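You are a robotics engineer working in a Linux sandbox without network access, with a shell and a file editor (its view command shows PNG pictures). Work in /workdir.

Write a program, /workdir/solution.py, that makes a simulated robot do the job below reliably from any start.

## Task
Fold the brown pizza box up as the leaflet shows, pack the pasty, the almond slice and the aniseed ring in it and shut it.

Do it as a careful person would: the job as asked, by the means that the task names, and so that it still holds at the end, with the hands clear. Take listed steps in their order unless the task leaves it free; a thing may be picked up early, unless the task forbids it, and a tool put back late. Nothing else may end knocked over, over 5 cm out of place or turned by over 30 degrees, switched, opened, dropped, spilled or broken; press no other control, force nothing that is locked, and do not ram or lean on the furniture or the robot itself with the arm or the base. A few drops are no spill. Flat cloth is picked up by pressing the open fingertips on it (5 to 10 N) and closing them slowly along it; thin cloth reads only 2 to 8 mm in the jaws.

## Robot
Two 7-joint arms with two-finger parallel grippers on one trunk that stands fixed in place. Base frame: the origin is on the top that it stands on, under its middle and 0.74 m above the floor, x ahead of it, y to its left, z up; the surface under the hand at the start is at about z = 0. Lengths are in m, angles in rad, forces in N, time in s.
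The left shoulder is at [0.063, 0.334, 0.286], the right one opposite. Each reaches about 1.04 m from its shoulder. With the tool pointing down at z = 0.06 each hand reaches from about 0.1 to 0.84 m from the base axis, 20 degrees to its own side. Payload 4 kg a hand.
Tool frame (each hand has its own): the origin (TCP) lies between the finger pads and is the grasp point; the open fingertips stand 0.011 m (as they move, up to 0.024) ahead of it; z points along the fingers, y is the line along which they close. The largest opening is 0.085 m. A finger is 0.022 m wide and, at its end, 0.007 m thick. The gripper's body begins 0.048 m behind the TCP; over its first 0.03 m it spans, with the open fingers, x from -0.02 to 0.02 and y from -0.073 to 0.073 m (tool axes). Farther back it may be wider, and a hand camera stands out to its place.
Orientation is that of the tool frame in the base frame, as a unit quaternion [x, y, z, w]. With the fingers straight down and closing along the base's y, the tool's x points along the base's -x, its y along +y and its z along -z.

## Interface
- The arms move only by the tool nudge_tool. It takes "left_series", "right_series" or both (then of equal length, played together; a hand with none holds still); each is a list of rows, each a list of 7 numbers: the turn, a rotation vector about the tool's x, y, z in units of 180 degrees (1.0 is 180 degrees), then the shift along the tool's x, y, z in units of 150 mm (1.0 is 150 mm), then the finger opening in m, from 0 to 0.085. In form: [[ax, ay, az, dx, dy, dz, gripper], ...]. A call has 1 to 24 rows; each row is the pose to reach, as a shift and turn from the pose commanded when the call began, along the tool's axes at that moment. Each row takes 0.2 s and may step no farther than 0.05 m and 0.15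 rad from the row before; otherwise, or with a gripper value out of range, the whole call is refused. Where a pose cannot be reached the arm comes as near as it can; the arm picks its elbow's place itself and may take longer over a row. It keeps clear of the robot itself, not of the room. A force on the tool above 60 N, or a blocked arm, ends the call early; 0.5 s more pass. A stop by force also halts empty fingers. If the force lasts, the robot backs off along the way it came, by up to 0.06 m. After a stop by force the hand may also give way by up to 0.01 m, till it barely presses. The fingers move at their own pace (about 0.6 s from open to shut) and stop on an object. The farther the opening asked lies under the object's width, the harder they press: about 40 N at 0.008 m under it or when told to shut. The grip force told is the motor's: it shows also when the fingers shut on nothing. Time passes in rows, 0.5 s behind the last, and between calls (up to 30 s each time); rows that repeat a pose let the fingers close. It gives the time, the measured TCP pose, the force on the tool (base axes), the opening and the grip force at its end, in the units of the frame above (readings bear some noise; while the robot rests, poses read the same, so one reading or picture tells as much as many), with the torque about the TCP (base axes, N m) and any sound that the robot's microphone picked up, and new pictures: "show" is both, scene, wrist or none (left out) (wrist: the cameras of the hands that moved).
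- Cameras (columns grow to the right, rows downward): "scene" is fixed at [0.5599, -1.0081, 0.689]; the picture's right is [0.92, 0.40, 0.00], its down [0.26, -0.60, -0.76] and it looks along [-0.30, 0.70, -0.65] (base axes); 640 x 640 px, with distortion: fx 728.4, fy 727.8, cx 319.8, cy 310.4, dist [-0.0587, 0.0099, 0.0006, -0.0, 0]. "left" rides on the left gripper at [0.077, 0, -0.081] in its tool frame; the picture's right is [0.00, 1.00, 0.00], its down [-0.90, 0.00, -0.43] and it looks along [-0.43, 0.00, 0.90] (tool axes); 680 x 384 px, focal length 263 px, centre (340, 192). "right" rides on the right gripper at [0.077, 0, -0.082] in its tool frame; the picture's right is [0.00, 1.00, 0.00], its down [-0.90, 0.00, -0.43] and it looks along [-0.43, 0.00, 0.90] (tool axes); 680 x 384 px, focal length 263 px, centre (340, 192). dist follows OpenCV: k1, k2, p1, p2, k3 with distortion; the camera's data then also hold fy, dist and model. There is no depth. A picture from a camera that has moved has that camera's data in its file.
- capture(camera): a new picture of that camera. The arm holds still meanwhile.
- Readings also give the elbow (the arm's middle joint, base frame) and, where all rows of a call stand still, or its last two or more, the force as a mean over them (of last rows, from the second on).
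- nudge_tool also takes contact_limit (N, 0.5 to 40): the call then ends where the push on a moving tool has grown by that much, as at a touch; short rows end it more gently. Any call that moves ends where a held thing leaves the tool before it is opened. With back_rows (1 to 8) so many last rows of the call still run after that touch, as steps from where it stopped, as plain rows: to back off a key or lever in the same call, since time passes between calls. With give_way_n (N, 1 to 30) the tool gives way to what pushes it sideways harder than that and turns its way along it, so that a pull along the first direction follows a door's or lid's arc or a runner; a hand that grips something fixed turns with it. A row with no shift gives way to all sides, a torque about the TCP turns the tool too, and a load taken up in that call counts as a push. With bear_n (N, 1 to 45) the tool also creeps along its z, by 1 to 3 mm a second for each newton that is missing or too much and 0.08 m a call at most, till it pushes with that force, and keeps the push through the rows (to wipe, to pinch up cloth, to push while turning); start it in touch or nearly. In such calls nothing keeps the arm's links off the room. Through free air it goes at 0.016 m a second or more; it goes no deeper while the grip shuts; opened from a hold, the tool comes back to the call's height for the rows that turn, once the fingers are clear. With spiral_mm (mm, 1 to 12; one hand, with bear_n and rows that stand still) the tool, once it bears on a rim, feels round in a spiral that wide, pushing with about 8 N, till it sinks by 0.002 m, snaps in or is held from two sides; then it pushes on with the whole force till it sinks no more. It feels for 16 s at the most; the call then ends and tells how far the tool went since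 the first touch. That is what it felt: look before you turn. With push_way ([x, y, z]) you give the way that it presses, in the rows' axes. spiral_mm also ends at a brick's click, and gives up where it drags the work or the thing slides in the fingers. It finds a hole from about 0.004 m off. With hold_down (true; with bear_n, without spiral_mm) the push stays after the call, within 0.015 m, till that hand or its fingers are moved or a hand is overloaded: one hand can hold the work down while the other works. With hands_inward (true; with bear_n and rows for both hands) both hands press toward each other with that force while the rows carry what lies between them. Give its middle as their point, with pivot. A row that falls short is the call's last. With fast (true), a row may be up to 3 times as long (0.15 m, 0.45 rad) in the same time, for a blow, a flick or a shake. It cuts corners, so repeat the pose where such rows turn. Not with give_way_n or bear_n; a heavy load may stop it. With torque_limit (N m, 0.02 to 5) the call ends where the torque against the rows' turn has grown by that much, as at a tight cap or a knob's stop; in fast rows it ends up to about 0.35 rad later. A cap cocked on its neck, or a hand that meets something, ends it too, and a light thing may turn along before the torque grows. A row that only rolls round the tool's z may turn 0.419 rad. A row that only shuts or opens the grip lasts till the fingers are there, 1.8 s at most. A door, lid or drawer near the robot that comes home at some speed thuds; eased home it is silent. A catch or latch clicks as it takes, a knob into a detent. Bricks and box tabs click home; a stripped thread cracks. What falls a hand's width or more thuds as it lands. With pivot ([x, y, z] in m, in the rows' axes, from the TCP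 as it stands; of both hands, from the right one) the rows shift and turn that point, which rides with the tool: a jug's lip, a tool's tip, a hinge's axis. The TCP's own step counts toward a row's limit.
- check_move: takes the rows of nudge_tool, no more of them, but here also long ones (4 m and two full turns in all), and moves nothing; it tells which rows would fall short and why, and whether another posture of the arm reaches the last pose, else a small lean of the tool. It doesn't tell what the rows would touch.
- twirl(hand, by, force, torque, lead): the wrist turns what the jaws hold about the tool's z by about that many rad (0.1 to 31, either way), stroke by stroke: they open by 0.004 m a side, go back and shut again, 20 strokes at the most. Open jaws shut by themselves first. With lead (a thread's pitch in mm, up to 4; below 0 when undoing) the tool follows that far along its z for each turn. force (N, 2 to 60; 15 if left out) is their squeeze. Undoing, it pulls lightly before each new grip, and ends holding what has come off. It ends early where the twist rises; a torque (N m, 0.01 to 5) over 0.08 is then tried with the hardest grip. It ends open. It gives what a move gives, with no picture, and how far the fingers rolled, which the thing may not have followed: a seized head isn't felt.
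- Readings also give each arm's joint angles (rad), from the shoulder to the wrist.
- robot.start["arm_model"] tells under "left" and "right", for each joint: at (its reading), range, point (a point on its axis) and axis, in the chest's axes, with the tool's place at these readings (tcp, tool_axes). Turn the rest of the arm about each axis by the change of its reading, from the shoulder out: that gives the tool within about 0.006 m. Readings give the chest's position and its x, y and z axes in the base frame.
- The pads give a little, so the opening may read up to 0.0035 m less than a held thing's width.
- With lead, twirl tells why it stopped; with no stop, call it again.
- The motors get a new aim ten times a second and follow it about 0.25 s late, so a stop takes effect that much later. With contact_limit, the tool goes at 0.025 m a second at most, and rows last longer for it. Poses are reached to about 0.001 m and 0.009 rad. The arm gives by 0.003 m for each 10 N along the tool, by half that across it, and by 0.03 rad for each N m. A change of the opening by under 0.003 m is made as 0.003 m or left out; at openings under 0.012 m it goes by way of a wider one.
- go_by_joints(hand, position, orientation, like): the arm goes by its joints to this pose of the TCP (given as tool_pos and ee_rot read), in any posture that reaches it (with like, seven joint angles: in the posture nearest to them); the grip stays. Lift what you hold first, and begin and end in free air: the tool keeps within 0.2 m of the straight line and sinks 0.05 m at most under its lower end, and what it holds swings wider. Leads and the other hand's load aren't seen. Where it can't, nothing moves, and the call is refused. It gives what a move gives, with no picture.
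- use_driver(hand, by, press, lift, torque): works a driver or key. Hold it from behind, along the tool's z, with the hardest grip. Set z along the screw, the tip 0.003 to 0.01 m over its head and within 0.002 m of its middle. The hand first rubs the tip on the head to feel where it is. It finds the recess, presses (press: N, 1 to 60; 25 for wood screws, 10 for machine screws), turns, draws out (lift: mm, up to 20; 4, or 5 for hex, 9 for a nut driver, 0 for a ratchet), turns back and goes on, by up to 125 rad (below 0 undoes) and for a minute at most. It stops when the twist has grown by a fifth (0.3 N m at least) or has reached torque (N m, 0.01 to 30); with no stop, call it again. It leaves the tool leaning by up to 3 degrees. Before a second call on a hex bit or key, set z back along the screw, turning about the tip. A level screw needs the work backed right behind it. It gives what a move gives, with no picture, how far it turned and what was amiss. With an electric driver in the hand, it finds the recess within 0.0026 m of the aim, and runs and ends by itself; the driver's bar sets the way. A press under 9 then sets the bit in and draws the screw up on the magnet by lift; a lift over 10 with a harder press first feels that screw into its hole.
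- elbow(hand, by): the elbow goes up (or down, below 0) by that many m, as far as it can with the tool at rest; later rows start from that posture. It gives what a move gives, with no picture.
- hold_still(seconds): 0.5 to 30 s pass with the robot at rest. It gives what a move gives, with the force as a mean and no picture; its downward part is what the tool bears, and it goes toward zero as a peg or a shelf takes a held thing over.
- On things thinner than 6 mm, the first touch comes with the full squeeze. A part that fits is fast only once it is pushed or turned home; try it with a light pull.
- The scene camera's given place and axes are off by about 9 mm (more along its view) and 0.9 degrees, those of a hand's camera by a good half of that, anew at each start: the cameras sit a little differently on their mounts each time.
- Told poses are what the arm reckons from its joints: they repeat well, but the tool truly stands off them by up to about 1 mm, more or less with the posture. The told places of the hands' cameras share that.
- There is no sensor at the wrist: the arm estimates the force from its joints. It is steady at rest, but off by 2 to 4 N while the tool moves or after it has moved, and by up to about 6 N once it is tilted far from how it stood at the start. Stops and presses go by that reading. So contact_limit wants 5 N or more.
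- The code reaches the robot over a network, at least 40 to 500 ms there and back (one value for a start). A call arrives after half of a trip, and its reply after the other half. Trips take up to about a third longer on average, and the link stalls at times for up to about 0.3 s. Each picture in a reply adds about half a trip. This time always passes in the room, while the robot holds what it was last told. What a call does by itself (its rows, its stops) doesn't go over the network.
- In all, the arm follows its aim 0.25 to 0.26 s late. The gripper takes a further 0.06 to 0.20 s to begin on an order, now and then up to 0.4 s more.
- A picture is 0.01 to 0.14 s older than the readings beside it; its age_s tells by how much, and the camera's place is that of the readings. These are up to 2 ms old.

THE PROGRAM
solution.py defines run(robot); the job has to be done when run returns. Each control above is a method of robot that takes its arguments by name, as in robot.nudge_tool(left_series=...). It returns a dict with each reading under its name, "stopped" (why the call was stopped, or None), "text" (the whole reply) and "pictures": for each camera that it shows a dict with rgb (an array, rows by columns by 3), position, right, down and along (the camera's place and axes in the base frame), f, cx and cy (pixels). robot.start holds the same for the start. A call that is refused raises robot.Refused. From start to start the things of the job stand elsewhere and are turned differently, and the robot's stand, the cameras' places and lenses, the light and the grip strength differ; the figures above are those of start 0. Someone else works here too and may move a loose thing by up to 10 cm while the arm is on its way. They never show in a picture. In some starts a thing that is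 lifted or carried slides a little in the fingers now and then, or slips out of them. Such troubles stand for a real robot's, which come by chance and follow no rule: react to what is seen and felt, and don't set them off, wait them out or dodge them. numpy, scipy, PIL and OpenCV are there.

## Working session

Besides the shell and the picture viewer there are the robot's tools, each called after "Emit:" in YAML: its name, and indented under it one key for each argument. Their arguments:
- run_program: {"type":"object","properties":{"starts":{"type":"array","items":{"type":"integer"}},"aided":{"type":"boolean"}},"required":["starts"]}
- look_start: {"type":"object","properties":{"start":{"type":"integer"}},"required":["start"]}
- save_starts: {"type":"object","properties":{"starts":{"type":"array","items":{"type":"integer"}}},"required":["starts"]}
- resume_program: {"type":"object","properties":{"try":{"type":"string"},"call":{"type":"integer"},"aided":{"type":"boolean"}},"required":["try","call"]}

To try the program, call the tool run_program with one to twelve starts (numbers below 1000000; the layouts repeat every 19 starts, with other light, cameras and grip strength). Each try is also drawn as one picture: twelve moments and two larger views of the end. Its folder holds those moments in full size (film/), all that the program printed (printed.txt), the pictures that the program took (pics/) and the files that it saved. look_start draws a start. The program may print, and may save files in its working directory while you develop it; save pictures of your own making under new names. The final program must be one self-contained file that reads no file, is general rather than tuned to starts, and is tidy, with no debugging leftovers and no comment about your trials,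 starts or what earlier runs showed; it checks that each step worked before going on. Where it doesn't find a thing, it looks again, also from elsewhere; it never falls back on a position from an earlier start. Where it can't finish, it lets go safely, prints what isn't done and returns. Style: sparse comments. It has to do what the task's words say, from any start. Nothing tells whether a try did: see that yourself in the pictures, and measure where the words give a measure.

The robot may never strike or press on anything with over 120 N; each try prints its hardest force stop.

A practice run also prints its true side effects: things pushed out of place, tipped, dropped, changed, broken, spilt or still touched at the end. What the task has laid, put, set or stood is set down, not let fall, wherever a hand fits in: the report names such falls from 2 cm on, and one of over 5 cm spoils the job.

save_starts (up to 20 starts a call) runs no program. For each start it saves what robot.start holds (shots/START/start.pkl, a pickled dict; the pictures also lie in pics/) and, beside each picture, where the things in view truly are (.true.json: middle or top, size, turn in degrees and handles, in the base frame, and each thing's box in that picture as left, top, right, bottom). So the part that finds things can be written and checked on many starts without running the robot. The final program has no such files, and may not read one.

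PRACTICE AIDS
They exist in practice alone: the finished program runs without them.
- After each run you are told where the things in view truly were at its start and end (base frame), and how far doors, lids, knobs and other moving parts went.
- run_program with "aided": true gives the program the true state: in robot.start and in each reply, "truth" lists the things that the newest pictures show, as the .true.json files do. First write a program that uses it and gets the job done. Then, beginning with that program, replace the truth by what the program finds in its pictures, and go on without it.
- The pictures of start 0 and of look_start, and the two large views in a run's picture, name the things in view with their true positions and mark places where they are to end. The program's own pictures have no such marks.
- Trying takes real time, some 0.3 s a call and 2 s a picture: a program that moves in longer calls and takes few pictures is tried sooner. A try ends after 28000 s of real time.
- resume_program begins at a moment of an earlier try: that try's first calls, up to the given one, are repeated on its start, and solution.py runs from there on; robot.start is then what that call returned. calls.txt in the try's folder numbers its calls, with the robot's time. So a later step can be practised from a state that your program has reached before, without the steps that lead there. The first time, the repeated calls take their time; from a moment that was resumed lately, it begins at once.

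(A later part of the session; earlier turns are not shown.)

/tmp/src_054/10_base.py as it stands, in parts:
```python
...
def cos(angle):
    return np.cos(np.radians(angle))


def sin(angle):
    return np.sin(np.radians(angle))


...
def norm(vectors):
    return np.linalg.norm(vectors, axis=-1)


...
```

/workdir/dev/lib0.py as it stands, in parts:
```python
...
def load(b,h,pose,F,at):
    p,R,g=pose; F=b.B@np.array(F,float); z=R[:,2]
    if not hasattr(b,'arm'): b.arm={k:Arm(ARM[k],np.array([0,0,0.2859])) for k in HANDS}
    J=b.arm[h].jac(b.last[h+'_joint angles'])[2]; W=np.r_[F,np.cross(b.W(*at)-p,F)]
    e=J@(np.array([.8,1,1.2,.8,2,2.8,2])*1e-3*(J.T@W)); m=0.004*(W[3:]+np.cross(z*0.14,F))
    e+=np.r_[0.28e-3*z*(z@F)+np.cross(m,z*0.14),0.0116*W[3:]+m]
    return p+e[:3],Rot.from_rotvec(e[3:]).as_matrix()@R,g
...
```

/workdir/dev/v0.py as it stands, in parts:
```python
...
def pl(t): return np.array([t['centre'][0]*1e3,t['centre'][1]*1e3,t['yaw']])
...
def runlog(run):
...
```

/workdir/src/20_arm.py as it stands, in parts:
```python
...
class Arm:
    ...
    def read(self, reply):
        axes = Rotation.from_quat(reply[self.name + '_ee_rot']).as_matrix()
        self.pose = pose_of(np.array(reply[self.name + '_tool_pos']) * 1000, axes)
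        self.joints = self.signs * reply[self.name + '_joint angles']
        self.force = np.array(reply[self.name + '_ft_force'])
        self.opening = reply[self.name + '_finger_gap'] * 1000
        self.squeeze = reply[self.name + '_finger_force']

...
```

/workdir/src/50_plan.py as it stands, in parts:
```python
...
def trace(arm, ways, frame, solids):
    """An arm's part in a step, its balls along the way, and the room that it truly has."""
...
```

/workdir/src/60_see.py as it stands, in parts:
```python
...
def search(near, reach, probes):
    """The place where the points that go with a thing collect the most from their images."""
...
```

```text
truly, at the end (base frame, m): brown pizza box inside top [0.359, -0.404, 0.003], turned -67.0 degrees; brown pizza box wall top middle [0.275, -0.439, 0.039], turned to 92.5 degrees (shut 90.0, open 0.0); brown pizza box lid middle [0.361, -0.403, 0.037], turned to 90.9 degrees (shut 90.0, open 0.0); brown pizza box right lid wing middle [0.391, -0.48, 0.023], turned to 86.9 degrees (shut 90.0, open 0.0); brown pizza box right side middle [0.391, -0.485, 0.021], turned to 89.3 degrees (shut 90.0, open 0.0); brown pizza box lid flap middle [0.283, -0.436, 0.02], turned to 93.1 degrees (shut 90.0, open 0.0); brown pizza box inner wall middle [0.279, -0.437, 0.021], turned to 86.4 degrees (shut 90.0, open 0.0); brown pizza box front wall middle [0.272, -0.44, 0.021], turned to 89.2 degrees (shut 90.0, open 0.0); brown pizza box back wall middle [0.441, -0.369, 0.021], turned to 90.7 degrees (shut 90.0, open 0.0); brown pizza box left side middle [0.324, -0.325, 0.021], turned to 89.2 degrees (shut 90.0, open 0.0); baking board middle [0.553, -0.574, 0.006], turned 137.0 degrees
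truly, parts that move: brown pizza box front wall turns from 90 (shut) to 0 (open) degrees: -0 at the start, -0 to 90.7 on the way, 89.2 at the end; brown pizza box wall top turns from 90 (shut) to 0 (open) degrees: 0 at the start, 0 to 94.7 on the way, 92.5 at the end; brown pizza box inner wall turns from 90 (shut) to 0 (open) degrees: 0 at the start, 0 to 108.3 on the way, 86.4 at the end; brown pizza box right front ear turns from 90 (shut) to 0 (open) degrees: 0 at the start, -61.6 to 142.8 on the way, 89.5 at the end; brown pizza box right lid wing turns from 90 (shut) to 0 (open) degrees: 0 at the start, 0 to 102.8 on the way, 86.9 at the end; brown pizza box left front ear turns from 90 (shut) to 0 (open) degrees: 0 at the start, -67.7 to 145.8 on the way, 89.5 at the end; brown pizza box right side turns from 90 (shut) to 0 (open) degrees: 0 at the start, 0 to 155.4 on the way, 89.3 at the end; brown pizza box left side turns from 90 (shut) to 0 (open) degrees: 0 at the start, 0 to 157.2 on the way, 89.2 at the end

start 22: the program ran to its end; ended at 1417 s after 634 calls; force stops 0; side effects: none; picture: runs/055_start22/film.png
truly, at the start (base frame, m): brown pizza box middle [0.291, -0.461, 0.002], turned 33.0 degrees; pasty middle [0.532, -0.587, 0.023], turned -30.0 degrees; brown pizza box inside top [0.29, -0.46, 0.003], turned 33.0 degrees; almond slice middle [0.573, -0.514, 0.023], turned -30.0 degrees; aniseed ring middle [0.615, -0.44, 0.022], turned -30.0 degrees; brown pizza box leaflet middle [0.451, -0.109, 0.133], turned -34.0 degrees; brown pizza box right front ear middle [0.44, -0.498, 0.002], turned to 0.0 degrees (shut 90.0, open 0.0); brown pizza box right side middle [0.38, -0.404, 0.002], turned to 0.0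 degrees (shut 90.0, open 0.0); brown pizza box front wall middle [0.351, -0.555, 0.002], turned to -0.0 degrees (shut 90.0, open 0.0); brown pizza box wall top middle [0.363, -0.573, 0.002], turned to 0.0 degrees (shut 90.0, open 0.0); brown pizza box inner wall middle [0.375, -0.592, 0.002], turned to 0.0 degrees (shut 90.0, open 0.0); baking board middle [0.573, -0.514, 0.006], turned -30.0 degrees; brown pizza box right back ear middle [0.32, -0.312, 0.002], turned to 0.0 degrees (shut 90.0, open 0.0); brown pizza box left front ear middle [0.263, -0.612, 0.002], turned to 0.0 degrees (shut 90.0, open 0.0); brown pizza box back wall middle [0.231, -0.368, 0.002], turned to -0.0 degrees (shut 90.0, open 0.0); brown pizza box left side middle [0.202, -0.519, 0.002], turned to 0.0 degrees (shut 90.0, open 0.0)
truly, at the end (base frame, m): brown pizza box inside top [0.386, -0.417, 0.003], turned 124.0 degrees; brown pizza box lid middle [0.384, -0.419, 0.037], turned to 91.0 degrees (shut 90.0, open 0.0); brown pizza box back wall middle [0.311, -0.467, 0.021], turned to 90.6 degrees (shut 90.0, open 0.0); brown pizza box wall top middle [0.461, -0.367, 0.039], turned to 92.7 degrees (shut 90.0, open 0.0); brown pizza box left lid wing middle [0.431, -0.487, 0.023], turned to 87.0 degrees (shut 90.0, open 0.0); brown pizza box left side middle [0.435, -0.489, 0.021], turned to 89.7 degrees (shut 90.0, open 0.0); brown pizza box right side middle [0.339, -0.344, 0.021], turned to 89.3 degrees (shut 90.0, open 0.0); brown pizza box lid flap middle [0.454, -0.372, 0.02], turned to 96.3 degrees (shut 90.0, open 0.0); brown pizza box inner wall middle [0.458, -0.37, 0.021], turned to 86.3 degrees (shut 90.0, open 0.0); brown pizza box front wall middle [0.464, -0.366,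 0.021], turned to 89.2 degrees (shut 90.0, open 0.0); brown pizza box leaflet middle [0.451, -0.109, 0.133], turned -34.0 degrees; baking board middle [0.573, -0.514, 0.006], turned -30.0 degrees
truly, parts that move: brown pizza box right front ear turns from 90 (shut) to 0 (open) degrees: 0 at the start, -57.6 to 144.4 on the way, 89.5 at the end; brown pizza box right side turns from 90 (shut) to 0 (open) degrees: 0 at the start, 0 to 154.1 on the way, 89.3 at the end; brown pizza box front wall turns from 90 (shut) to 0 (open) degrees: -0 at the start, -0 to 90.9 on the way, 89.2 at the end; brown pizza box wall top turns from 90 (shut) to 0 (open) degrees: 0 at the start, 0 to 93 on the way, 92.7 at the end; brown pizza box inner wall turns from 90 (shut) to 0 (open) degrees: 0 at the start, 0 to 108 on the way, 86.3 at the end; brown pizza box right back ear turns from 90 (shut) to 0 (open) degrees: 0 at the start, -57.6 to 142.1 on the way, 85.4 at the end; brown pizza box left front ear turns from 90 (shut) to 0 (open) degrees: 0 at the start, -70.5 to 143.4 on the way, 89.5 at the end; brown pizza box back wall turns from 90 (shut) to 0 (open) degrees: -0 at the start, -0.6 to 90.9 on the way, 90.6 at the end

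start 23: the program ran to its end; ended at 951 s after 453 calls; force stops 0; side effects: none; picture: runs/055_start23/film.png
truly, at the start (base frame, m): brown pizza box middle [0.279, -0.443, 0.002], turned 69.0 degrees; pasty middle [0.542, -0.549, 0.023], turned 134.0 degrees; brown pizza box inside top [0.278, -0.442, 0.003], turned 69.0 degrees; almond slice middle [0.482, -0.607, 0.023], turned 134.0 degrees; aniseed ring middle [0.421, -0.666, 0.022], turned 134.0 degrees; brown pizza box leaflet middle [0.562, -0.206, 0.133], turned -54.0 degrees; brown pizza box left front ear middle [0.346, -0.581, 0.002], turned to 0.0 degrees (shut 90.0, open 0.0); baking board middle [0.482, -0.607, 0.006], turned 134.0 degrees; brown pizza box inner wall middle [0.424, -0.498, 0.002], turned to 0.0 degrees (shut 90.0, open 0.0); brown pizza box wall top middle [0.404, -0.49, 0.002], turned to 0.0 degrees (shut 90.0, open 0.0); brown pizza box front wall middle [0.383, -0.482, 0.002], turned to -0.0 degrees (shut 90.0, open 0.0); brown pizza box left side middle [0.242, -0.542, 0.002], turned to 0.0 degrees (shut 90.0, open 0.0); brown pizza box right front ear middle [0.421, -0.384, 0.002], turned to 0.0 degrees (shut 90.0, open 0.0); brown pizza box right side middle [0.317, -0.344, 0.002], turned to 0.0 degrees (shut 90.0, open 0.0); brown pizza box left back ear middle [0.139, -0.502, 0.002], turned to 0.0 degrees (shut 90.0, open 0.0); brown pizza box back wall middle [0.176, -0.404, 0.002], turned to -0.0 degrees (shut 90.0, open 0.0)
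truly, at the end (base frame, m): brown pizza box middle [0.296, -0.266, 0.002], turned -52.0 degrees; brown pizza box inside top [0.298, -0.265, 0.003], turned -52.0 degrees; brown pizza box right front ear middle [0.265, -0.37, 0.021], turned to 89.5 degrees (shut 90.0, open 0.0); brown pizza box right side middle [0.349, -0.335, 0.021], turned to 89.5 degrees (shut 90.0, open 0.0); brown pizza box right lid wing middle [0.349, -0.33, 0.022], turned to 87.0 degrees (shut 90.0, open 0.0); brown pizza box wall top middle [0.226, -0.32, 0.039], turned to 92.0 degrees (shut 90.0, open 0.0); baking board middle [0.482, -0.607, 0.006], turned 134.0 degrees; brown pizza box front wall middle [0.224, -0.322, 0.021], turned to 89.2 degrees (shut 90.0, open 0.0); brown pizza box inner wall middle [0.229, -0.318, 0.021], turned to 86.9 degrees (shut 90.0, open 0.0); brown pizza box lid flap middle [0.233, -0.315, 0.018], turned to 94.1 degrees (shut 90.0, open 0.0); brown pizza box lid middle [0.3, -0.263, 0.036], turned to 91.6 degrees (shut 90.0, open 0.0); brown pizza box right back ear middle [0.406, -0.263, 0.021], turned to 90.0 degrees (shut 90.0, open 0.0)
truly, parts that move: brown pizza box left front ear turns from 90 (shut) to 0 (open) degrees: 0 at the start, -68.5 to 145.7 on the way, 89.5 at the end; brown pizza box inner wall turns from 90 (shut) to 0 (open) degrees: 0 at the start, 0 to 108.5 on the way, 86.9 at the end; brown pizza box wall top turns from 90 (shut) to 0 (open) degrees: 0 at the start, 0 to 92.2 on the way, 92 at the end; brown pizza box front wall turns from 90 (shut) to 0 (open) degrees: -0 at the start, -0 to 90.7 on the way, 89.2 at the end; brown pizza box left side turns from 90 (shut) to 0 (open) degrees: 0 at the start, 0 to 157.4 on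 the way, 89.4 at the end; brown pizza box right front ear turns from 90 (shut) to 0 (open) degrees: 0 at the start, -68.6 to 144 on the way, 89.5 at the end; brown pizza box right side turns from 90 (shut) to 0 (open) degrees: 0 at the start, 0 to 157.5 on the way, 89.5 at the end; brown pizza box left back ear turns from 90 (shut) to 0 (open) degrees: 0 at the start, -68.5 to 148.3 on the way, 89.2 at the end
```

```bash
cd /workdir
cat dev/tr.sh; echo; sed -n '/#2[0-9][0-9] /,$p' runs/055_start17/trace.txt | grep -v "True" | cut -c1-200 | head -70
```

```text
# unusual lines of a trace with the line before
for d in "$@"; do echo "== $d"; grep -B1 "EXC\|False\|REFUSED\|stopped\|reach\|Trace\|Error" /workdir/runs/$d/trace.txt | grep -v "^--\|EXC in attempt Failed('could not\|EXC in confirm" | cut -c1-${W:-190} | head -${N:-14}; done

#202 493s STEP roll in the front wall r:at[   0. -178.] tilt12@-90 cam0 l:at[ 0. 50.] tilt38@90 cam180 g9.1 g9.1
#221 526s STEP click the tabs home r:at[  0. -86.] tilt0@-180 cam0 l:at[ 0. 50.] tilt38@90 cam180
#232 544s   ! heard: click, click
#237 550s STEP lift the lid off the table l:at[ 35. 342.] tilt5@90 cam180 r:at[ 22. -25.] tilt20@-30 cam-30 [0.4 8N] [1.1 8N] [0.1 9N]
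#255 574s STEP fold up the back wall l:at[  0. 338.] tilt44@90 cam180 r:at[ -0. -50.] tilt20@-90 cam-90
#271 614s STEP lay the lid back l:at[  0. 190.] tilt20@90 cam180 r:at[ -0. -50.] tilt20@-90 cam-90
#276 623s     pre [256.8 307.3 -34.8] err[ 0.8 -0.2 -0.1] bw=35(32) lid=33(37) rw=0 lw=0
#286 638s STEP crease the right wing l:at[120. 228.] tilt13@68 cam91 r:at[ -0. 175.] tilt38@-90 cam180 [0.7 6N] [1.5 15N] [1.0 17N] [2.2 10N]
#305 675s STEP crease the left wing l:at[-120.  228.] tilt5@-180 cam90 r:at[ -0. 175.] tilt38@-90 cam180 [0.4 6N] [1.2 9N] [0.4 11N] [3.7 -1N]
#323 702s     False [256.6 306.7 -33.7] err[ 0.6 -0.8  0.3] lw=27(0)
#323 702s   look left 400
#329 717s     False [256.6 306.3 -33.9] err[ 0.6 -1.2  0.1] lw=20(0)
#329 717s   EXC in attempt Failed('could not crease the left wing')
#333 719s STEP crease the left wing l:at[-120.  228.] tilt5@-180 cam90 r:at[ 18. 180.] tilt38@-60 cam120 [0.5 8N] [1.9 10N] [0.7 13N] [0.6 6N]
#353 754s STEP fold in the flap l:at[ 35. 342.] tilt5@90 cam-0 r:at[ -0. 175.] tilt38@-90 cam180 [0.9 6N] [-0.0 14N] [-0.0 14N] [2.9 5N]
#373 794s     False [254.1 304.1 -34.3] err[-0.9 -3.2  0.5] flap=137(95)
#373 794s   look left 400
#379 808s SLIDE
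#379 808s     [256.1 306.8 -34.7] err[ 1.1 -0.4  0.1] 
#379 808s STEP fold up the back wall l:at[  9. 307.] tilt49@124 cam18 r:at[ 13. -43.] tilt38@-60 cam-60
#397 863s PACK
#397 863s   look right 290 pas1.19e[-1.8  3.9] alm2.00e[0.4 0.3] ani1.83e[-0.5  0.4]
#402 883s   look left 290 pas0.56
#406 895s   look right 290 pas1.94e[-0.3 -1.7] pas1.81e[0.7 2.5]
#423 941s   ! stopped in row 5 (right hand): the held thing left the tool; the commanded pose is now the measured one
#425 944s   ! stopped in row 5 (right hand): the held thing left the tool; the commanded pose is now the measured one
#426 946s   ! stopped in row 1 (right hand): the held thing left the tool; the commanded pose is now the measured one
#427 948s    grip 34.8 3.1
#430 956s   ! stopped in row 6 (right hand): the held thing left the tool; the commanded pose is now the measured one
#430 956s   EXC in carry Failed('a pastry slipped from the fingers')
#435 958s   look left 400
#440 975s     pre [254.8 305.1 -34.7] err[-0.1 -1.5  0.1] bw=47 lid=30 flap=87(95) rw=49(47) lw=47
#440 975s   look right 290 pas0.64 alm2.00e[-0.1  0.3] ani1.86e[-0.1  0.1]
#444 984s   look left 290 pas0.56
#447 993s   look right 290 pas0.74
#450 1001s   look left 290 pas0.42
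#453 1009s   look right 290 pas0.65
#456 1017s   look left 290 pas0.56
#463 1027s     pre [255.7 304.6 -35. ] err[ 0.9 -1.7 -0.1] bw=50 lid=28(30) flap=87(95) rw=48 lw=45(48)
#463 1027s   look right 290 pas0.81 alm2.00e[-0.7  0.6] ani1.89e[-1.   0.4]
#466 1034s   look left 290 pas0.56
#469 1043s   look right 290 pas0.70
#472 1051s   look left 290 pas0.42
#475 1059s   look right 290 pas0.62
#478 1066s   look left 290 pas0.56
#485 1076s     pre [255.4 304.7 -35. ] err[ 0.6 -1.7 -0.1] bw=52 lid=25(30) flap=87(95) rw=47 lw=44(48)
#485 1076s   look right 290 pas0.63 alm2.00e[-0.5  0.8] ani1.86e[-0.5  0.6]
#488 1084s   look left 290 pas0.54
#491 1092s   look right 290 pas0.68
#494 1100s   look left 290 pas0.42
#497 1107s   look right 290 pas0.72
#500 1114s   look left 290 pas0.42
#507 1124s     pre [255.6 304.5 -35. ] err[ 0.8 -1.8 -0.1] bw=53 lid=23(30) flap=87(95) rw=47 lw=43(48)
#507 1124s   look right 290 pas0.62 alm2.00e[0.1 0.5] ani1.84e[-0.8  0.3]
#510 1132s   look left 290 pas0.56
#513 1141s   look right 290 pas0.73
#516 1149s   look left 290 pas0.42
#519 1157s   look right 290 pas0.62
#522 1165s   look left 290 pas0.54
#529 1174s     pre [255.4 304.6 -35. ] err[ 0.6 -1.7 -0.1] bw=53 lid=24(30) flap=87(95) rw=47 lw=43(48)
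#529 1174s   look right 290 pas0.64 alm2.00e[0.2 0.5] ani1.87e[-0.4  0. ]
#532 1182s   look left 290 pas0.58
#535 1191s   look right 290 pas0.72
#538 1199s   look left 290 pas0.42
#541 1207s   look right 290 pas0.62
#544 1214s   look left 290 pas0.56
#547 1222s   EXC in pack Failed('a pastry is not in sight')
```

```bash
cd /workdir; sed -n '/click the tabs/,$p' runs/055_start10/trace.txt | cut -c1-210 | head -60
```

```text
#202 471s STEP click the tabs home l:at[  0. -86.] tilt0@-180 cam0 r:at[-22.  25.] tilt20@150 cam150
#213 488s   ! heard: click, click
#218 494s     True [166.9 149.6  38. ] err[-0.3 -0.6 -0.2] 
#218 494s     True [166.9 149.6  38. ] err[-0.3 -0.6 -0.2] 
#218 494s SLIDE
#231 533s     [257.  298.8 -21.3] err[ 1.  -0.4  0.7] 
#231 533s STEP lift the lid off the table l:at[ 35. 342.] tilt5@90 cam-0 r:at[25.  0.] tilt20@-0 cam90 [0.1 9N] [2.3 9N] [0.3 11N]
#250 559s     True [255.7 299.1 -22. ] err[-0.3  0.1 -0.2] bw=-1 lid=15
#250 559s     True [255.7 299.1 -22. ] err[-0.3  0.1 -0.2] bw=-1 lid=15
#250 559s STEP fold up the back wall l:at[  0. 338.] tilt44@90 cam0 r:at[ 22. -25.] tilt38@-30 cam-30
#266 590s     True [256.4 298.3 -21.4] err[ 0.1 -1.   0.4] bw=32(34) lid=40(38)
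#266 590s     True [256.4 298.3 -21.4] err[ 0.1 -1.   0.4] bw=32(34) lid=40(38)
#266 590s STEP lay the lid back l:at[  0. 174.] tilt20@90 cam0 r:at[ 22. -25.] tilt38@-30 cam-30
#271 598s     pre [256.4 298.7 -21.6] err[ 0.2 -0.6  0.3] bw=35 lid=37 rw=0 lw=0
#281 613s     True [256.5 299.1 -21.8] err[ 0.1 -0.5  0.3] bw=6 lid=12(15)
#281 613s     True [256.5 299.1 -21.8] err[ 0.1 -0.5  0.3] bw=6 lid=12(15)
#281 613s STEP crease the right wing l:at[120. 228.] tilt5@-0 cam90 r:at[ -0. 175.] tilt38@-90 cam-0 [0.0 8N] [1.6 12N] [1.2 12N] [6.9 -1N]
#301 652s     False [255.3 299.4 -20.4] err[ 0.3 -0.6 -0. ] rw=-1
#301 652s   look left 400
#307 667s     False [254.8 300.1 -20.2] err[-0.2  0.1  0.2] rw=10(0)
#307 667s   EXC in attempt Failed('could not crease the right wing')
#311 670s STEP crease the right wing l:at[120. 228.] tilt5@-0 cam90 r:at[ -0. 175.] tilt38@-90 cam180 [0.1 9N] [1.9 12N] [1.4 13N] [6.6 -1N]
#331 705s     False [254.2 299.7 -18.6] err[ 0.2 -0.3  0. ] rw=1
#331 705s   look left 400
#337 720s     False [253.8 300.1 -18.5] err[-0.2  0.1  0.2] rw=9(0)
#337 720s   EXC in attempt Failed('could not crease the right wing')
#341 723s STEP crease the right wing l:at[120. 228.] tilt13@68 cam91 r:at[ -0. 175.] tilt38@-90 cam-0 [0.2 7N] [2.1 12N] [1.2 13N] [5.8 1N]
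#361 758s     False [252.5 298.8 -17.4] err[-0.1 -0.7 -0.1] rw=-3(0)
#361 758s   look left 400
#367 773s     False [252.6 300.3 -17.1] err[-0.2  0.8  0.1] rw=10(0)
#367 773s   EXC in attempt Failed('could not crease the right wing')
#371 775s STEP crease the right wing l:at[120. 228.] tilt13@68 cam-89 r:at[ -0. 175.] tilt38@-90 cam180 [0.6 7N] [1.8 11N] [1.3 12N] [5.9 -2N]
#391 818s     False [252.5 299.2 -16.1] err[ 0.5 -0.8 -0.1] rw=0
#391 818s   look left 400
#397 833s     False [252.3 299.7 -16. ] err[ 0.3 -0.3  0. ] lid=4(12) rw=3(0)
#397 833s   EXC in attempt Failed('could not crease the right wing')
#401 836s STEP crease the left wing l:at[-120.  228.] tilt5@-180 cam90 r:at[ 18. 180.] tilt38@-60 cam120 [0.1 8N] [1.3 10N] [0.5 13N] [3.8 1N]
#421 876s     False [252.8 300.7 -16.5] err[0.3 0.2 0.2] lw=-0
#421 876s   look left 400
#427 890s     False [251.7 301.  -16.6] err[-0.8  0.5  0.2] lw=23(0)
#427 890s   EXC in attempt Failed('could not crease the left wing')
```

```bash
cd /workdir; for d in runs/05[345]_*; do grep -A1 "STEP crease the\|STEP fold in the flap" $d/trace.txt | grep -v "^--" | paste - - | sed "s/STEP crease the //;s/STEP fold in the //;s/ err\[[^]]*\]//;s/#[0-9]* [0-9]*s *//g;s/\(True\|False\) \[[^]]*\]/\1/;s/  */ /g;s/^/${d#runs/0} /;s/start//" ; done | grep -v flap\ | cut -c1-190
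```

```text
53_3 right wing l:at[120. 228.] tilt5@-0 cam90 r:at[-18. 180.] tilt38@-120 cam60 [0.0 10N] [1.3 15N] [0.2 16N] [1.8 9N]	True rw=55(52)
53_3 left wing l:at[-120. 228.] tilt13@112 cam-91 r:at[ -0. 175.] tilt38@-90 cam180 [0.4 10N] [0.4 14N] [-0.0 14N] [1.6 7N]	True lw=54(50)
53_5 right wing r:at[120. 190.] tilt13@-68 cam-91 l:at[-17. 250.] tilt20@120 cam120	EXC in confirm Failed('the box has moved')
53_5 right wing r:at[120. 190.] tilt5@-0 cam-90 l:at[-17. 250.] tilt20@120 cam120	EXC in confirm Failed('the box has moved')
53_5 right wing r:at[120. 190.] tilt5@-0 cam-90 l:at[-17. 250.] tilt38@120 cam120	EXC in confirm Failed('the box has moved')
53_5 right wing r:at[120. 190.] tilt13@68 cam-89 l:at[-17. 250.] tilt38@120 cam120	EXC in confirm Failed('the box has moved')
53_5 right wing l:at[120. 228.] tilt13@68 cam91 r:at[ -0. 175.] tilt38@-90 cam180	EXC in confirm Failed('the box has moved')
54_10 right wing l:at[120. 228.] tilt5@-0 cam90 r:at[ -0. 175.] tilt38@-90 cam-0 [0.5 10N] [1.6 12N] [0.6 13N] [2.3 6N]	True rw=45
54_10 left wing l:at[-120. 228.] tilt5@-180 cam90 r:at[ -0. 175.] tilt38@-90 cam-0 [0.1 10N] [0.9 11N] [0.3 13N] [3.5 2N]	False lw=-0
54_10 left wing l:at[-120. 228.] tilt5@-180 cam90 r:at[ -0. 175.] tilt38@-90 cam-0 [0.4 8N] [1.2 11N] [0.3 13N] [3.3 1N]	False lw=-0
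54_10 left wing l:at[-120. 228.] tilt13@112 cam89 r:at[ 18. 180.] tilt20@-60 cam-60 [-0.1 9N] [1.1 11N] [0.3 14N] [-2.4 14N]	True lw=37(43)
54_11 right wing r:at[120. 265.] tilt5@-0 cam90 l:at[-35. 215.] tilt38@180 cam180 [0.6 10N] [2.5 12N] [0.4 16N] [2.1 8N]	True rw=52
54_11 left wing l:at[-120. 265.] tilt13@112 cam-91 r:at[ 30. 235.] tilt38@30 cam30 [0.7 8N] [1.1 13N] [0.2 15N] [2.0 8N]	True lw=54(52)
54_12 right wing r:at[120. 265.] tilt13@68 cam91 l:at[-30. 235.] tilt38@150 cam-30 [0.4 8N] [2.3 11N] [0.2 14N] [2.0 9N]	True rw=55(52)
54_12 left wing l:at[-120. 228.] tilt5@-180 cam-90 r:at[ 30. 195.] tilt38@-30 cam-120 [0.2 9N] [1.3 15N] [0.3 17N] [2.0 10N]	True lw=55(52)
54_13 right wing l:at[120. 228.] tilt5@-0 cam-90 r:at[-30. 195.] tilt38@-150 cam120 [0.2 10N] [1.4 14N] [0.2 15N] [2.5 8N]	True rw=51
54_13 left wing l:at[-120. 228.] tilt5@-180 cam90 r:at[ -0. 175.] tilt38@-90 cam180 [0.4 8N] [2.1 13N] [0.3 16N] [2.1 7N]	True lw=56(53)
54_16 right wing l:at[120. 265.] tilt5@-0 cam90 r:at[-35. 215.] tilt20@180 cam180 [0.2 6N] [0.4 13N] [0.0 13N] [1.7 7N]	True rw=54(51)
54_16 left wing l:at[-120. 228.] tilt5@-180 cam-90 r:at[ 30. 195.] tilt38@-30 cam60 [0.8 5N] [0.7 13N] [0.3 14N] [1.4 7N]	True lw=53(51)
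54_2 right wing r:at[120. 190.] tilt5@-0 cam-90 l:at[-30. 235.] tilt38@150 cam-30 [0.4 7N] [0.9 15N] [0.1 17N] [2.5 8N]	True rw=58(53)
54_2 left wing l:at[-120. 265.] tilt13@112 cam-91 r:at[ 35. 215.] tilt20@-0 cam0 [0.2 7N] [0.5 16N] [0.2 17N] [1.9 9N]	True lw=51
54_5 right wing l:at[120. 228.] tilt5@-0 cam90 r:at[ -0. 175.] tilt38@-90 cam-0 [-0.3 8N] [1.2 13N] [0.0 13N] [2.7 6N]	True rw=55(52)
54_5 left wing l:at[-120. 228.] tilt5@-180 cam90 r:at[ 18. 180.] tilt38@-60 cam120 [0.1 6N] [1.8 14N] [0.3 16N] [2.6 8N]	True lw=52
54_6 right wing r:at[120. 190.] tilt5@-0 cam90 l:at[-30. 235.] tilt38@150 cam150 [0.3 6N] [1.4 14N] [0.1 17N] [1.9 8N]	True flap=106(93) rw=53(52)
54_6 left wing l:at[-120. 228.] tilt13@112 cam-91 r:at[ 30. 195.] tilt38@-30 cam60 [1.1 6N] [1.4 13N] [0.1 14N] [1.7 8N]	True lw=54(51)
54_7 left wing r:at[-120. 228.] tilt5@-180 cam90 l:at[ -0. 175.] tilt38@-90 cam180 [0.0 8N] [0.9 18N] [0.1 17N] [1.9 8N]	True lw=52(49)
54_7 right wing r:at[120. 228.] tilt5@-0 cam90 l:at[-18. 180.] tilt38@-120 cam60 [0.2 8N] [0.5 11N] [0.1 10N] [0.3 6N]	True rw=48(49)
54_8 right wing l:at[120. 228.] tilt5@-0 cam-90 r:at[-30. 195.] tilt38@-150 cam-60	look right 400
54_8 right wing l:at[120. 228.] tilt5@-0 cam-90 r:at[-30. 195.] tilt38@-150 cam-150 [-0.1 8N] [1.3 17N] [0.1 17N] [1.8 7N]	True rw=49(51)
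54_8 left wing r:at[-120. 190.] tilt13@-112 cam-89 l:at[ 30. 235.] tilt38@30 cam-150 [-0.1 7N] [1.8 7N] [0.4 11N] [-0.1 6N]	True lw=50
54_9 right wing r:at[120. 265.] tilt5@-0 cam90 l:at[-35. 215.] tilt38@180 cam90 [-0.0 10N] [-0.2 15N] [0.1 15N] [2.3 7N]	True rw=47(50)
54_9 left wing l:at[-120. 265.] tilt5@-180 cam-90 r:at[ 35. 215.] tilt38@-0 cam90 [0.4 8N] [0.8 14N] [0.2 16N] [2.4 7N]	True lw=52(50)
55_10 right wing l:at[120. 228.] tilt5@-0 cam90 r:at[ -0. 175.] tilt38@-90 cam-0 [0.0 8N] [1.6 12N] [1.2 12N] [6.9 -1N]	False rw=-1
55_10 right wing l:at[120. 228.] tilt5@-0 cam90 r:at[ -0. 175.] tilt38@-90 cam180 [0.1 9N] [1.9 12N] [1.4 13N] [6.6 -1N]	False rw=1
55_10 right wing l:at[120. 228.] tilt13@68 cam91 r:at[ -0. 175.] tilt38@-90 cam-0 [0.2 7N] [2.1 12N] [1.2 13N] [5.8 1N]	False rw=-3(0)
55_10 right wing l:at[120. 228.] tilt13@68 cam-89 r:at[ -0. 175.] tilt38@-90 cam180 [0.6 7N] [1.8 11N] [1.3 12N] [5.9 -2N]	False rw=0
55_10 left wing l:at[-120. 228.] tilt5@-180 cam90 r:at[ 18. 180.] tilt38@-60 cam120 [0.1 8N] [1.3 10N] [0.5 13N] [3.8 1N]	False lw=-0
55_14 right wing r:at[120. 190.] tilt13@68 cam91 l:at[-30. 235.] tilt38@150 cam-120 [0.2 8N] [1.1 13N] [0.1 14N] [2.0 9N]	True rw=48(51)
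55_14 left wing l:at[-120. 265.] tilt5@-180 cam-90 r:at[ 35. 215.] tilt38@-0 cam0 [0.3 9N] [2.3 13N] [0.2 15N] [1.9 8N]	True lw=54(51)
55_15 right wing r:at[120. 190.] tilt5@-0 cam-90 l:at[-30. 235.] tilt38@150 cam-30 [0.2 8N] [2.2 13N] [0.4 15N] [1.8 8N]	True rw=51
55_15 left wing l:at[-120. 228.] tilt13@112 cam-91 r:at[ 30. 195.] tilt38@-30 cam-120 [0.6 7N] [1.2 14N] [0.3 14N] [1.6 7N]	True lw=52
55_17 right wing l:at[120. 228.] tilt13@68 cam91 r:at[ -0. 175.] tilt38@-90 cam180 [0.7 6N] [1.5 15N] [1.0 17N] [2.2 10N]	True rw=48
55_17 left wing l:at[-120. 228.] tilt5@-180 cam90 r:at[ -0. 175.] tilt38@-90 cam180 [0.4 6N] [1.2 9N] [0.4 11N] [3.7 -1N]	False lw=27(0)
55_17 left wing l:at[-120. 228.] tilt5@-180 cam90 r:at[ 18. 180.] tilt38@-60 cam120 [0.5 8N] [1.9 10N] [0.7 13N] [0.6 6N]	True lw=45(48)
55_18 right wing r:at[120. 265.] tilt13@68 cam91 l:at[-30. 235.] tilt38@150 cam-30 [0.4 7N] [1.7 10N] [0.3 14N] [1.2 8N]	True rw=53
55_18 left wing l:at[-120. 265.] tilt13@112 cam89 r:at[ 35. 215.] tilt20@-0 cam90 [0.6 8N] [2.0 11N] [0.4 12N] [1.9 6N]	True lw=48(52)
55_19 left wing r:at[-120. 228.] tilt5@-180 cam90 l:at[ -0. 175.] tilt38@-90 cam-0 [0.5 7N] [1.1 12N] [0.3 13N] [2.5 6N]	True lw=48
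55_19 right wing r:at[120. 265.] tilt5@-0 cam90 l:at[-35. 215.] tilt38@180 cam-0 [0.5 8N] [0.9 12N] [0.2 12N] [0.9 6N]	True rw=50
55_2 right wing r:at[120. 190.] tilt5@-0 cam90 l:at[-30. 235.] tilt38@150 cam60 [0.5 7N] [1.1 15N] [0.1 16N] [2.3 9N]	True rw=51
55_2 left wing l:at[-120. 228.] tilt13@112 cam-91 r:at[ 30. 195.] tilt38@-30 cam-30 [0.1 6N] [1.1 16N] [0.1 17N] [1.4 10N]	True lw=51
55_20 right wing r:at[120. 190.] tilt5@-0 cam-90 l:at[-30. 235.] tilt38@150 cam-30 [0.4 6N] [1.0 14N] [0.3 17N] [1.7 8N]	True rw=49(52)
55_20 left wing l:at[-120. 228.] tilt13@112 cam-91 r:at[ 30. 195.] tilt38@-30 cam-120 [0.5 8N] [1.4 13N] [0.3 15N] [2.3 7N]	True lw=54(50)
55_22 right wing r:at[120. 190.] tilt13@-68 cam-91 l:at[ 18. 250.] tilt38@60 cam-30 [0.3 6N] [1.8 11N] [0.2 13N] [5.4 -1N]	False rw=5
55_22 right wing l:at[120. 228.] tilt5@-0 cam90 r:at[ -0. 175.] tilt38@-90 cam180 [0.4 7N] [0.5 14N] [0.0 14N] [1.6 8N]	True rw=52
55_22 left wing r:at[-120. 228.] tilt5@-180 cam-90 l:at[ 30. 195.] tilt38@-30 cam-120 [0.3 4N] [0.5 15N] [0.0 16N] [1.8 9N]	True lw=49
55_23 right wing r:at[120. 265.] tilt5@-0 cam-90 l:at[-35. 215.] tilt38@180 cam-90 [-0.1 9N] [1.2 15N] [0.1 16N] [2.3 9N]	True rw=41(50)
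55_23 left wing l:at[-120. 228.] tilt5@-180 cam-90 r:at[ 30. 195.] tilt38@-30 cam-120 [0.5 10N] [2.6 10N] [0.3 13N] [1.5 8N]	True rw=58(50) lw=42(50)
55_7 left wing r:at[-120. 228.] tilt5@-180 cam90 l:at[ -0. 175.] tilt38@-90 cam-0 [0.3 8N] [0.2 15N] [0.0 15N] [2.9 9N]	True lw=51
55_7 right wing r:at[120. 228.] tilt5@-0 cam90 l:at[-18. 180.] tilt38@-120 cam60 [-0.1 10N] [0.7 12N] [0.1 14N] [0.2 5N]	True rw=44(50)
55_9 right wing r:at[120. 265.] tilt5@-0 cam90 l:at[-35. 215.] tilt38@180 cam90 [0.3 9N] [0.7 13N] [0.1 14N] [2.5 8N]	True rw=49(50)
55_9 left wing l:at[-120. 265.] tilt5@-180 cam-90 r:at[ 35. 215.] tilt38@-0 cam0 [0.1 10N] [1.3 13N] [0.3 15N] [2.3 8N]	True lw=57(52)
```

```bash
cd /workdir; cat dev/lg.py; python dev/lg.py 055_start10 283 301 | cut -c1-230; ls runs/055_start10/film | head -20; grep -n "" runs/055_start10/calls.txt | sed -n '283,301p' | cut -c1-120
```

```text
import sys,pickle,glob,numpy as np
np.set_printoptions(precision=1,suppress=True,linewidth=220)
d=glob.glob(f'/workdir/runs/{sys.argv[1]}*')[0]
log,snaps=pickle.load(open(d+'/log.pkl','rb'))
a,b=int(sys.argv[2]),int(sys.argv[3])
for r in log:
    if a<=r['n']<=b and 'left_tool_pos' in r and r['call']!='capture':
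        sn=[s for s in snaps if s['n']<r['n']]; p=np.array(sn[-1]['place']) if sn else np.zeros(3)
        c,s=np.cos(np.radians(p[2])),np.sin(np.radians(p[2])); R=np.array([[c,-s,0],[s,c,0],[0,0,1]])
        o=f"#{r['n']} {r['t']:.0f} {r['call'][:5]} "
        for h in('left','right'):
            if h+'_series' in r['kw'] or r['kw'].get('hand')==h or len(sys.argv)>4:
                o+=f" {h[0]}{len(r['kw'].get(h+'_series',[]))}:{(np.array(r[h+'_tool_pos'])*1e3-p*[1,1,0])@R} F{np.array(r[h+'_ft_force'])@R} g{r[h+'_finger_gap']*1e3:.0f}/{r[h+'_finger_force']:.0f}"
                if len(sys.argv)>4 and sys.argv[4]=='q': o+=str(np.round(r[h+'_joint angles'],2).tolist())
        print(o,(r['stopped'] or '')[:60])
#283 626 nudge  l1:[ 92.2 228.2 126.6] F[-1.1  1.1  0.4] g60/0 
#284 628 go_by  r0:[ 53.8 -27.1 168.8] F[-0.  -1.1 -1.5] g0/21 
#285 631 go_by  r0:[ -0.3 165.8  97.9] F[ 1.9 -2.   0.8] g0/21 
#289 634 nudge  r3:[  0.2 165.1  58.5] F[ 0.2 -2.  -0.2] g0/21 
#292 637 nudge  r5:[ -0.7 165.4  22.8] F[ 0.8 -2.8 22.4] g0/21 
#293 639 nudge  l6:[ 89.7 227.5  21.6] F[-0.4  0.   8.4] g61/2 
#294 640 nudge  l4:[ 80.8 228.5  21.9] F[11.9  3.8  2.3] g62/7 
#295 641 nudge  l1:[ 79.6 228.9  21.9] F[12.5  3.6  2.5] g62/7 
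#296 646 nudge  l23:[ 40.7 226.9  40. ] F[-1.1  0.2  0.1] g60/0 
#297 649 nudge  l9:[ 74.  227.7 125.5] F[-0.7  1.1  2.9] g60/0 
#298 652 nudge  r8:[  0.6 165.5  97.8] F[ 1.5 -2.1  0.8] g0/21 
00_0s.png
01_135s.png
02_244s.png
03_409s.png
04_524s.png
05_599s.png
06_668s.png
07_724s.png
08_774s.png
09_819s.png
10_857s.png
11_897s.png
283:283 628.3 s go_by_joints
284:284 631.2 s go_by_joints
285:285 631.4 s capture
286:286 631.8 s capture
287:287 632.1 s capture
288:288 634.2 s nudge_tool
289:289 634.4 s capture
290:290 634.7 s capture
291:291 636.7 s nudge_tool
292:292 638.6 s nudge_tool
293:293 640.1 s nudge_tool
294:294 641.1 s nudge_tool
295:295 646.4 s nudge_tool
296:296 649.1 s nudge_tool
297:297 651.5 s nudge_tool
298:298 651.7 s capture
299:299 652.1 s capture
300:300 652.4 s capture
301:301 658.5 s go_by_joints
```

```bash
cd /workdir; sed -n '/def loaded/,/^$/p' src/20_arm.py; grep -n LONGEST src/*.py; cat > dev/hold.py <<'EOF'
# holder forces in steps matching a pattern
import sys,pickle,glob,re,numpy as np
np.set_printoptions(precision=0,suppress=True,linewidth=220)
rows=[]
for d in sorted(glob.glob('/workdir/runs/'+sys.argv[1])):
    log,snaps=pickle.load(open(d+'/log.pkl','rb')); L=open(d+'/trace.txt').read().split('\n')
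    for i,l in enumerate(L):
        if 'STEP' in l and re.search(sys.argv[2],l) and 'N]' in l:
            n=int(l[1:].split()[0]); nxt=next(x for x in L[i+1:] if 'True' in x or 'False' in x or 'EXC' in x); m=int(nxt[1:].split()[0])
            w,h=[{'l':'left','r':'right'}[x] for x in re.findall(r' ([lr]):at',l)]
            p=[s for s in snaps if s['n']<=n][-1]['place']; c,s=np.cos(np.radians(p[2])),np.sin(np.radians(p[2])); R=np.array([[c,-s,0],[s,c,0],[0,0,1]])
            C=[r for r in log if n<r['n']<=m and r['call']=='nudge_tool']; k=max(j for j,r in enumerate(C[:-1]) if h+'_series' in r['kw'])
            F=lambda r,a:np.array(r[a+'_ft_force'])@R
            if k+4<len(C): rows.append((F(C[k],h)[2],f"{d.split('/')[-1]} {' '.join(l.split(' l:')[0].split(' r:')[0].split()[-2:])} {F(C[k],h)} {F(C[k+3],h)} w{F(C[k+3],w)} {'ok' if 'True' in nxt else 'FAIL'}"))
for f,t in sorted(rows)[:int(sys.argv[3])]: print(t)
print(np.round(sorted(f for f,_ in rows))); print([t for f,t in sorted(rows)[int(sys.argv[3]):] if 'FAIL' in t])
EOF
python dev/hold.py '05[45]_*' wing 22
```

```text
    def loaded(self, pose, force, at):
        """The pose to ask for so that the springy arm stands at pose and pushes at a point."""
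        jacobian, along = self.jacobian(self.joints)[1], pose[:3, 2]
        wrench = np.r_[force, np.cross(at - pose[:3, 3], force) / 1000]
        give = jacobian @ (JOINT_GIVE * (jacobian.T @ wrench))
        flange = 0.004 * (wrench[3:] + np.cross(0.14 * along, force))
        shift = 1000 * give[:3] + 0.28 * along * (along @ force) + np.cross(flange, 140 * along)
        part = LONGEST_LEAD / max(LONGEST_LEAD, norm(shift))
        twist = Rotation.from_rotvec(part * (give[3:] + 0.0116 * wrench[3:] + flange))
        return pose_of(pose[:3, 3] + part * shift, twist.as_matrix() @ pose[:3, :3])

src/20_arm.py:7:LONGEST_LEAD = 31  # an arm that lags its aim by much more counts as blocked
src/20_arm.py:97:        part = LONGEST_LEAD / max(LONGEST_LEAD, norm(shift))
055_start10 right wing [ 2. -2. 22.] [-0. -2. 21.] w[13.  1.  4.] FAIL
055_start10 left wing [-1. -3. 22.] [-1. -3. 22.] w[-13.   4.   3.] FAIL
055_start10 right wing [ 1. -3. 22.] [-1. -2. 22.] w[12.  4.  2.] FAIL
055_start10 right wing [ 1. -4. 22.] [ 0. -5. 24.] w[12.  3.  3.] FAIL
055_start17 left wing [-0.  1. 22.] [-0.  0. 22.] w[-11.  -1.   1.] FAIL
055_start17 right wing [-2.  1. 23.] [-2.  1. 23.] w[17. -1.  1.] ok
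054_start10 right wing [-1. -1. 23.] [-0. -3. 24.] w[13.  1.  4.] ok
054_start10 left wing [ 2. -2. 23.] [ 2. -2. 23.] w[-13.   0.   4.] FAIL
055_start10 right wing [ 0. -3. 24.] [-2. -3. 23.] w[13.  4.  3.] FAIL
054_start10 left wing [ 1. -3. 26.] [ 1. -3. 26.] w[-13.   1.   2.] FAIL
054_start10 left wing [ 2. -4. 26.] [ 2. -4. 26.] w[-14.   3.   4.] ok
055_start17 left wing [ 2. -1. 26.] [ 2. -1. 26.] w[-13.  -2.   0.] ok
054_start7 right wing [-3. -3. 26.] [-2. -3. 26.] w[10.  1. -2.] ok
055_start22 left wing [ 4.  1. 27.] [ 4.  0. 26.] w[-16.   1.  -0.] ok
054_start7 left wing [-1. -2. 27.] [-1. -2. 27.] w[-17.  -1.   1.] ok
055_start7 right wing [-2. -2. 28.] [-2. -2. 28.] w[14. -2.  1.] ok
055_start7 left wing [ 1. -3. 29.] [ 1. -3. 29.] w[-15.  -2.   0.] ok
055_start19 left wing [-3. -5. 30.] [-3. -5. 31.] w[-13.  -0.   5.] ok
055_start19 right wing [-7. -4. 33.] [-6. -5. 33.] w[12. -0.  3.] ok
055_start18 left wing [-3. -1. 34.] [-2. -1. 34.] w[-12.  -0.   2.] ok
055_start22 right wing [ 1.  2. 35.] [ 1.  2. 35.] w[14.  1.  2.] ok
055_start2 right wing [-3.  3. 35.] [-3.  3. 36.] w[16. -0.  0.] ok
[22. 22. 22. 22. 22. 23. 23. 23. 24. 26. 26. 26. 26. 27. 27. 28. 29. 30. 33. 34. 35. 35. 36. 36. 36. 37. 37. 37. 37. 38. 38. 38. 38. 39. 39. 40. 40. 40. 40. 40. 40. 40. 42. 42. 42. 42. 43. 43. 43. 43. 43. 44. 45.]
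['055_start22 right wing [ 3.  3. 38.] [ 2.  3. 38.] w[13. -2. -0.] FAIL']
```

```bash
cd /workdir; python dev/lg.py 055_start17 408 436 | cut -c1-170; cat > /tmp/a.py <<'EOF'
exec(open('/workdir/dev/v0.py').read())
np.set_printoptions(precision=0)
log,snaps,rv=runlog('055_start17'); last=None
for l in log:
    t=l['truth'].get('leaflet')
    if t and (last is None or norm(pl(t)-last)>1): last=pl(t); print(l['n'],last)
for l in log:
    if 427<=l['n']<=434 and 'right_tool_pos' in l: print(l['n'],np.array(l['right_tool_pos'])*1e3,np.array(l['right_elbow'])*1e3,l['right_finger_gap'],l['right_finger_force'],l['truth'].get('pasty',{}).get('centre'),[x for x in l['text'].split('\n') if 'heard' in x])
print(snaps[0]['room'])
EOF
python /tmp/a.py; grep -B1 -A3 "5.4 -1N" runs/055_start22/trace.txt | cut -c1-150; cat src/30_box.py | sed -n '60,140p'
```

```text
#408 903 go_by  r0:[ 425.9 -545.6  191. ] F[-2.  -1.  -0.6] g85/0 
#410 909 go_by  l0:[-43.9 109.6 480.5] F[ 2.4 -2.  -3.2] g85/0 
#411 910 nudge  r1:[ 426.1 -545.6  191.2] F[-2.1 -1.1 -0.6] g65/0 
#412 917 go_by  r0:[ 537.  -599.8   94.9] F[ 0.2 -2.2 -0.9] g65/0 
#413 918 nudge  r2:[ 536.7 -599.    59.4] F[ 0.2 -1.4  0.9] g65/0 
#415 925 nudge  r24:[ 536.5 -599.3   42.6] F[-0.6 -1.3 -0.2] g65/0 
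#416 926 nudge  r3:[ 536.6 -598.7   40.5] F[-1.1 -1.2 -0.7] g65/0 
#417 928 nudge  r5:[ 536.6 -598.5   39.2] F[-1.  -1.2 -1.1] g38/0 
#418 930 nudge  r5:[ 536.4 -598.5   39.7] F[-1.3 -1.4 -1.2] g38/0 
#419 932 nudge  r5:[ 536.4 -598.5   39.7] F[-1.3 -1.3 -1.1] g37/0 
#420 935 nudge  r5:[ 536.5 -598.6   39.7] F[-1.3 -1.4 -1.3] g37/0 
#421 937 nudge  r5:[ 536.4 -598.5   39.7] F[-1.2 -1.2 -1. ] g37/1 
#422 939 nudge  r5:[ 536.4 -598.5   39.7] F[-1.3 -1.3 -1. ] g36/2 
#423 941 nudge  r5:[ 536.7 -598.4   40. ] F[-1.3 -1.4 -1.2] g38/0 stopped in row 5 (right hand): the held thing left the tool;
#424 942 nudge  l1:[-43.6 109.5 480.3] F[ 2.4 -2.1 -3.1] g85/0 r1:[ 536.7 -598.4   40.1] F[-1.3 -1.3 -1. ] g36/2 
#425 944 nudge  r5:[ 536.6 -598.4   40.1] F[-1.1 -1.2 -1.1] g36/2 stopped in row 5 (right hand): the held thing left the tool;
#426 946 nudge  l1:[-43.6 109.5 480.3] F[ 2.6 -2.1 -3.1] g85/0 r1:[ 536.7 -598.3   40.4] F[-1.1 -1.2 -1.1] g44/0 stopped in row 1 (right hand): the held thing left the to
#427 948 nudge  l1:[-43.6 109.5 480.3] F[ 2.5 -2.2 -3. ] g85/0 r1:[ 536.8 -598.2   40.2] F[-1.  -1.  -1.2] g36/3 
#428 949 nudge  r3:[ 536.5 -598.6   75.9] F[-0.1 -1.4 -2.2] g36/2 
#429 954 nudge  r24:[ 217.4 -350.8   75.8] F[ 0.9 -2.  -1.7] g36/3 
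#430 956 nudge  r24:[ 140.3 -291.4   76. ] F[ 0.3 -2.1 -1.3] g34/0 stopped in row 6 (right hand): the held thing left the tool;
#431 957 nudge  l1:[-43.7 109.6 480.3] F[ 2.4 -2.1 -3.1] g85/0 r1:[ 140.3 -291.3   76.1] F[-0.  -2.2 -1.4] g34/0 
#432 958 nudge  r1:[ 140.3 -291.9  100.2] F[ 0.6 -1.9 -1. ] g34/0 
#436 969 go_by  r0:[ 334.9 -345.9  309. ] F[-0.9  0.2 -1.1] g34/0 
1 [412. -47. -89.]
399 [414. -22. -81.]
427 [ 356. -490.   40.] [ 275. -389.  643.] 0.036 3.1 [0.356, -0.493, 0.023] []
428 [ 356. -490.   76.] [ 234. -391.  664.] 0.036 2.4 [0.356, -0.494, 0.059] []
429 [ 234. -105.   76.] [ 201. -188.  656.] 0.036 3.0 [0.231, -0.107, 0.059] []
430 [205. -12.  76.] [ 182. -139.  641.] 0.0343 0.0 [0.208, -0.04, 0.011] []
431 [205. -12.  76.] [ 182. -140.  641.] 0.0343 0.0 [0.208, -0.04, 0.011] []
432 [204. -12. 100.] [ 172. -156.  652.] 0.0343 0.1 [0.208, -0.04, 0.011] []
[[[-59.702880859375, -597.3367919921875], [642.297119140625, -597.3367919921875], [642.297119140625, 590.6632080078125], [-59.702880859375, 590.6632080078125]], [271.81974258341427, -480.73598381184814, 82.58289004844387], [409.67982488794104, -50.69483154847358, -89.26896180340799]]
#384 860s     True [ 418.1 -419.5   50.5] err[ 0.6  1.2 -0.1] bw=3 lid=16
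#384 860s STEP crease the right wing r:at[120. 190.] tilt13@-68 cam-91 l:at[ 18. 250.] tilt38@60 cam-30 [0.3 6N] [1.8 11N] [0.2 13N] [5.4 -1N]
#403 897s     False [ 416.5 -421.    50.4] err[ 0.3  1.1 -0.2] rw=5
#403 897s   look right 400
#408 910s     False [ 417.2 -421.4   50.5] err[ 1.   0.6 -0.1] rw=16(4)
def box_solids(folds):
    solids = []
    for name, pose in panel_poses(folds).items():
        corners = prism(PANELS[name].outline, CARD)
        low, high = corners.min(0), corners.max(0)
        solids.append(Solid(pose @ pose_of((low + high) / 2, np.eye(3)), (high - low) / 2))
    return solids


def box_edges(folds):
    """Points along the edges of all panels."""
    points = []
    for corners in box_corners(folds).values():
        ring = corners[len(corners) // 2:]
        for a, b in zip(ring, np.roll(ring, 1, 0)):
            points += list(np.linspace(a, b, int(norm(b - a) / 25) + 1, endpoint=False))
    return np.array(points)


def solid_corners(solid, margin=8):
    ways = np.array([way for way in itertools.product((-1, 0, 1), repeat=3) if any(way)])
    corners = np.unique(ways[abs(ways).all(1)] * solid.half, axis=0)
    return carried(solid.pose, np.vstack(corners[:, None] + (solid.radius + margin) * ways / norm(ways)[:, None]))


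def board_solid(place):
    """The board with what lies on it."""
    return Solid(shifted(on_table(place), 17 * Z), (57.5, 130, 17))


def leaflet_solid(place):
    """The leaning leaflet and the space behind it."""
    face = on_table(place) @ pose_of((0, -96, 0), turn(X, -27))
    return Solid(face @ pose_of((0, 100, 148), np.eye(3)), (210, 100, 150))


def rectangle(x, y, z, spacing):
    """Points round a rectangle with these half lengths."""
    ring = np.array([(x, y, z), (-x, y, z), (-x, -y, z), (x, -y, z)], float)
    return np.vstack([np.linspace(a, b, int(norm(b - a) / spacing) + 1, endpoint=False)
                      for a, b in zip(ring, np.roll(ring, 1, 0))])


def pasty_outline(margin):
    arc = ray(np.linspace(10, 170, 15)).T * (42 + margin, 37 + margin) - (0, 18.5)
    return np.c_[np.vstack([arc, np.linspace((-38, -18.5 - margin), (38, -18.5 - margin), 11)]), np.full(26, 7)]


def slice_outline(margin):
    return rectangle(35 + margin, 19 + margin, 22, 9)


def ring_outline(margin):
    return np.c_[(26 + margin) * ray(np.arange(0, 360, 15)).T, np.full(24, 11)]


def crust(warmth, light):
    return np.interp(warmth, [0.24, 0.31], [0, 1]) * np.interp(warmth * light, [18, 40], [0, 1])


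def icing(warmth, light):
    return np.interp(abs(warmth - 0.02), [0.07, 0.14], [1, 0]) * np.interp(light, [80, 140], [0, 1])


class Food(namedtuple('Food', 'name outline colour turns slot')):
    """A pastry, with the turns at which it can be gripped and its own spot in the box."""

    def width(self, angle):
        return np.ptp(self.outline(0)[:, :2] @ ray(angle + 90))


FOODS = [Food('pasty', pasty_outline, crust, (0, 180), (0, 42)),
         Food('almond slice', slice_outline, icing, (0, 90, 180, 270), (-35, -33)),
         Food('aniseed ring', ring_outline, crust, range(0, 360, 45), (39, -29))]
```

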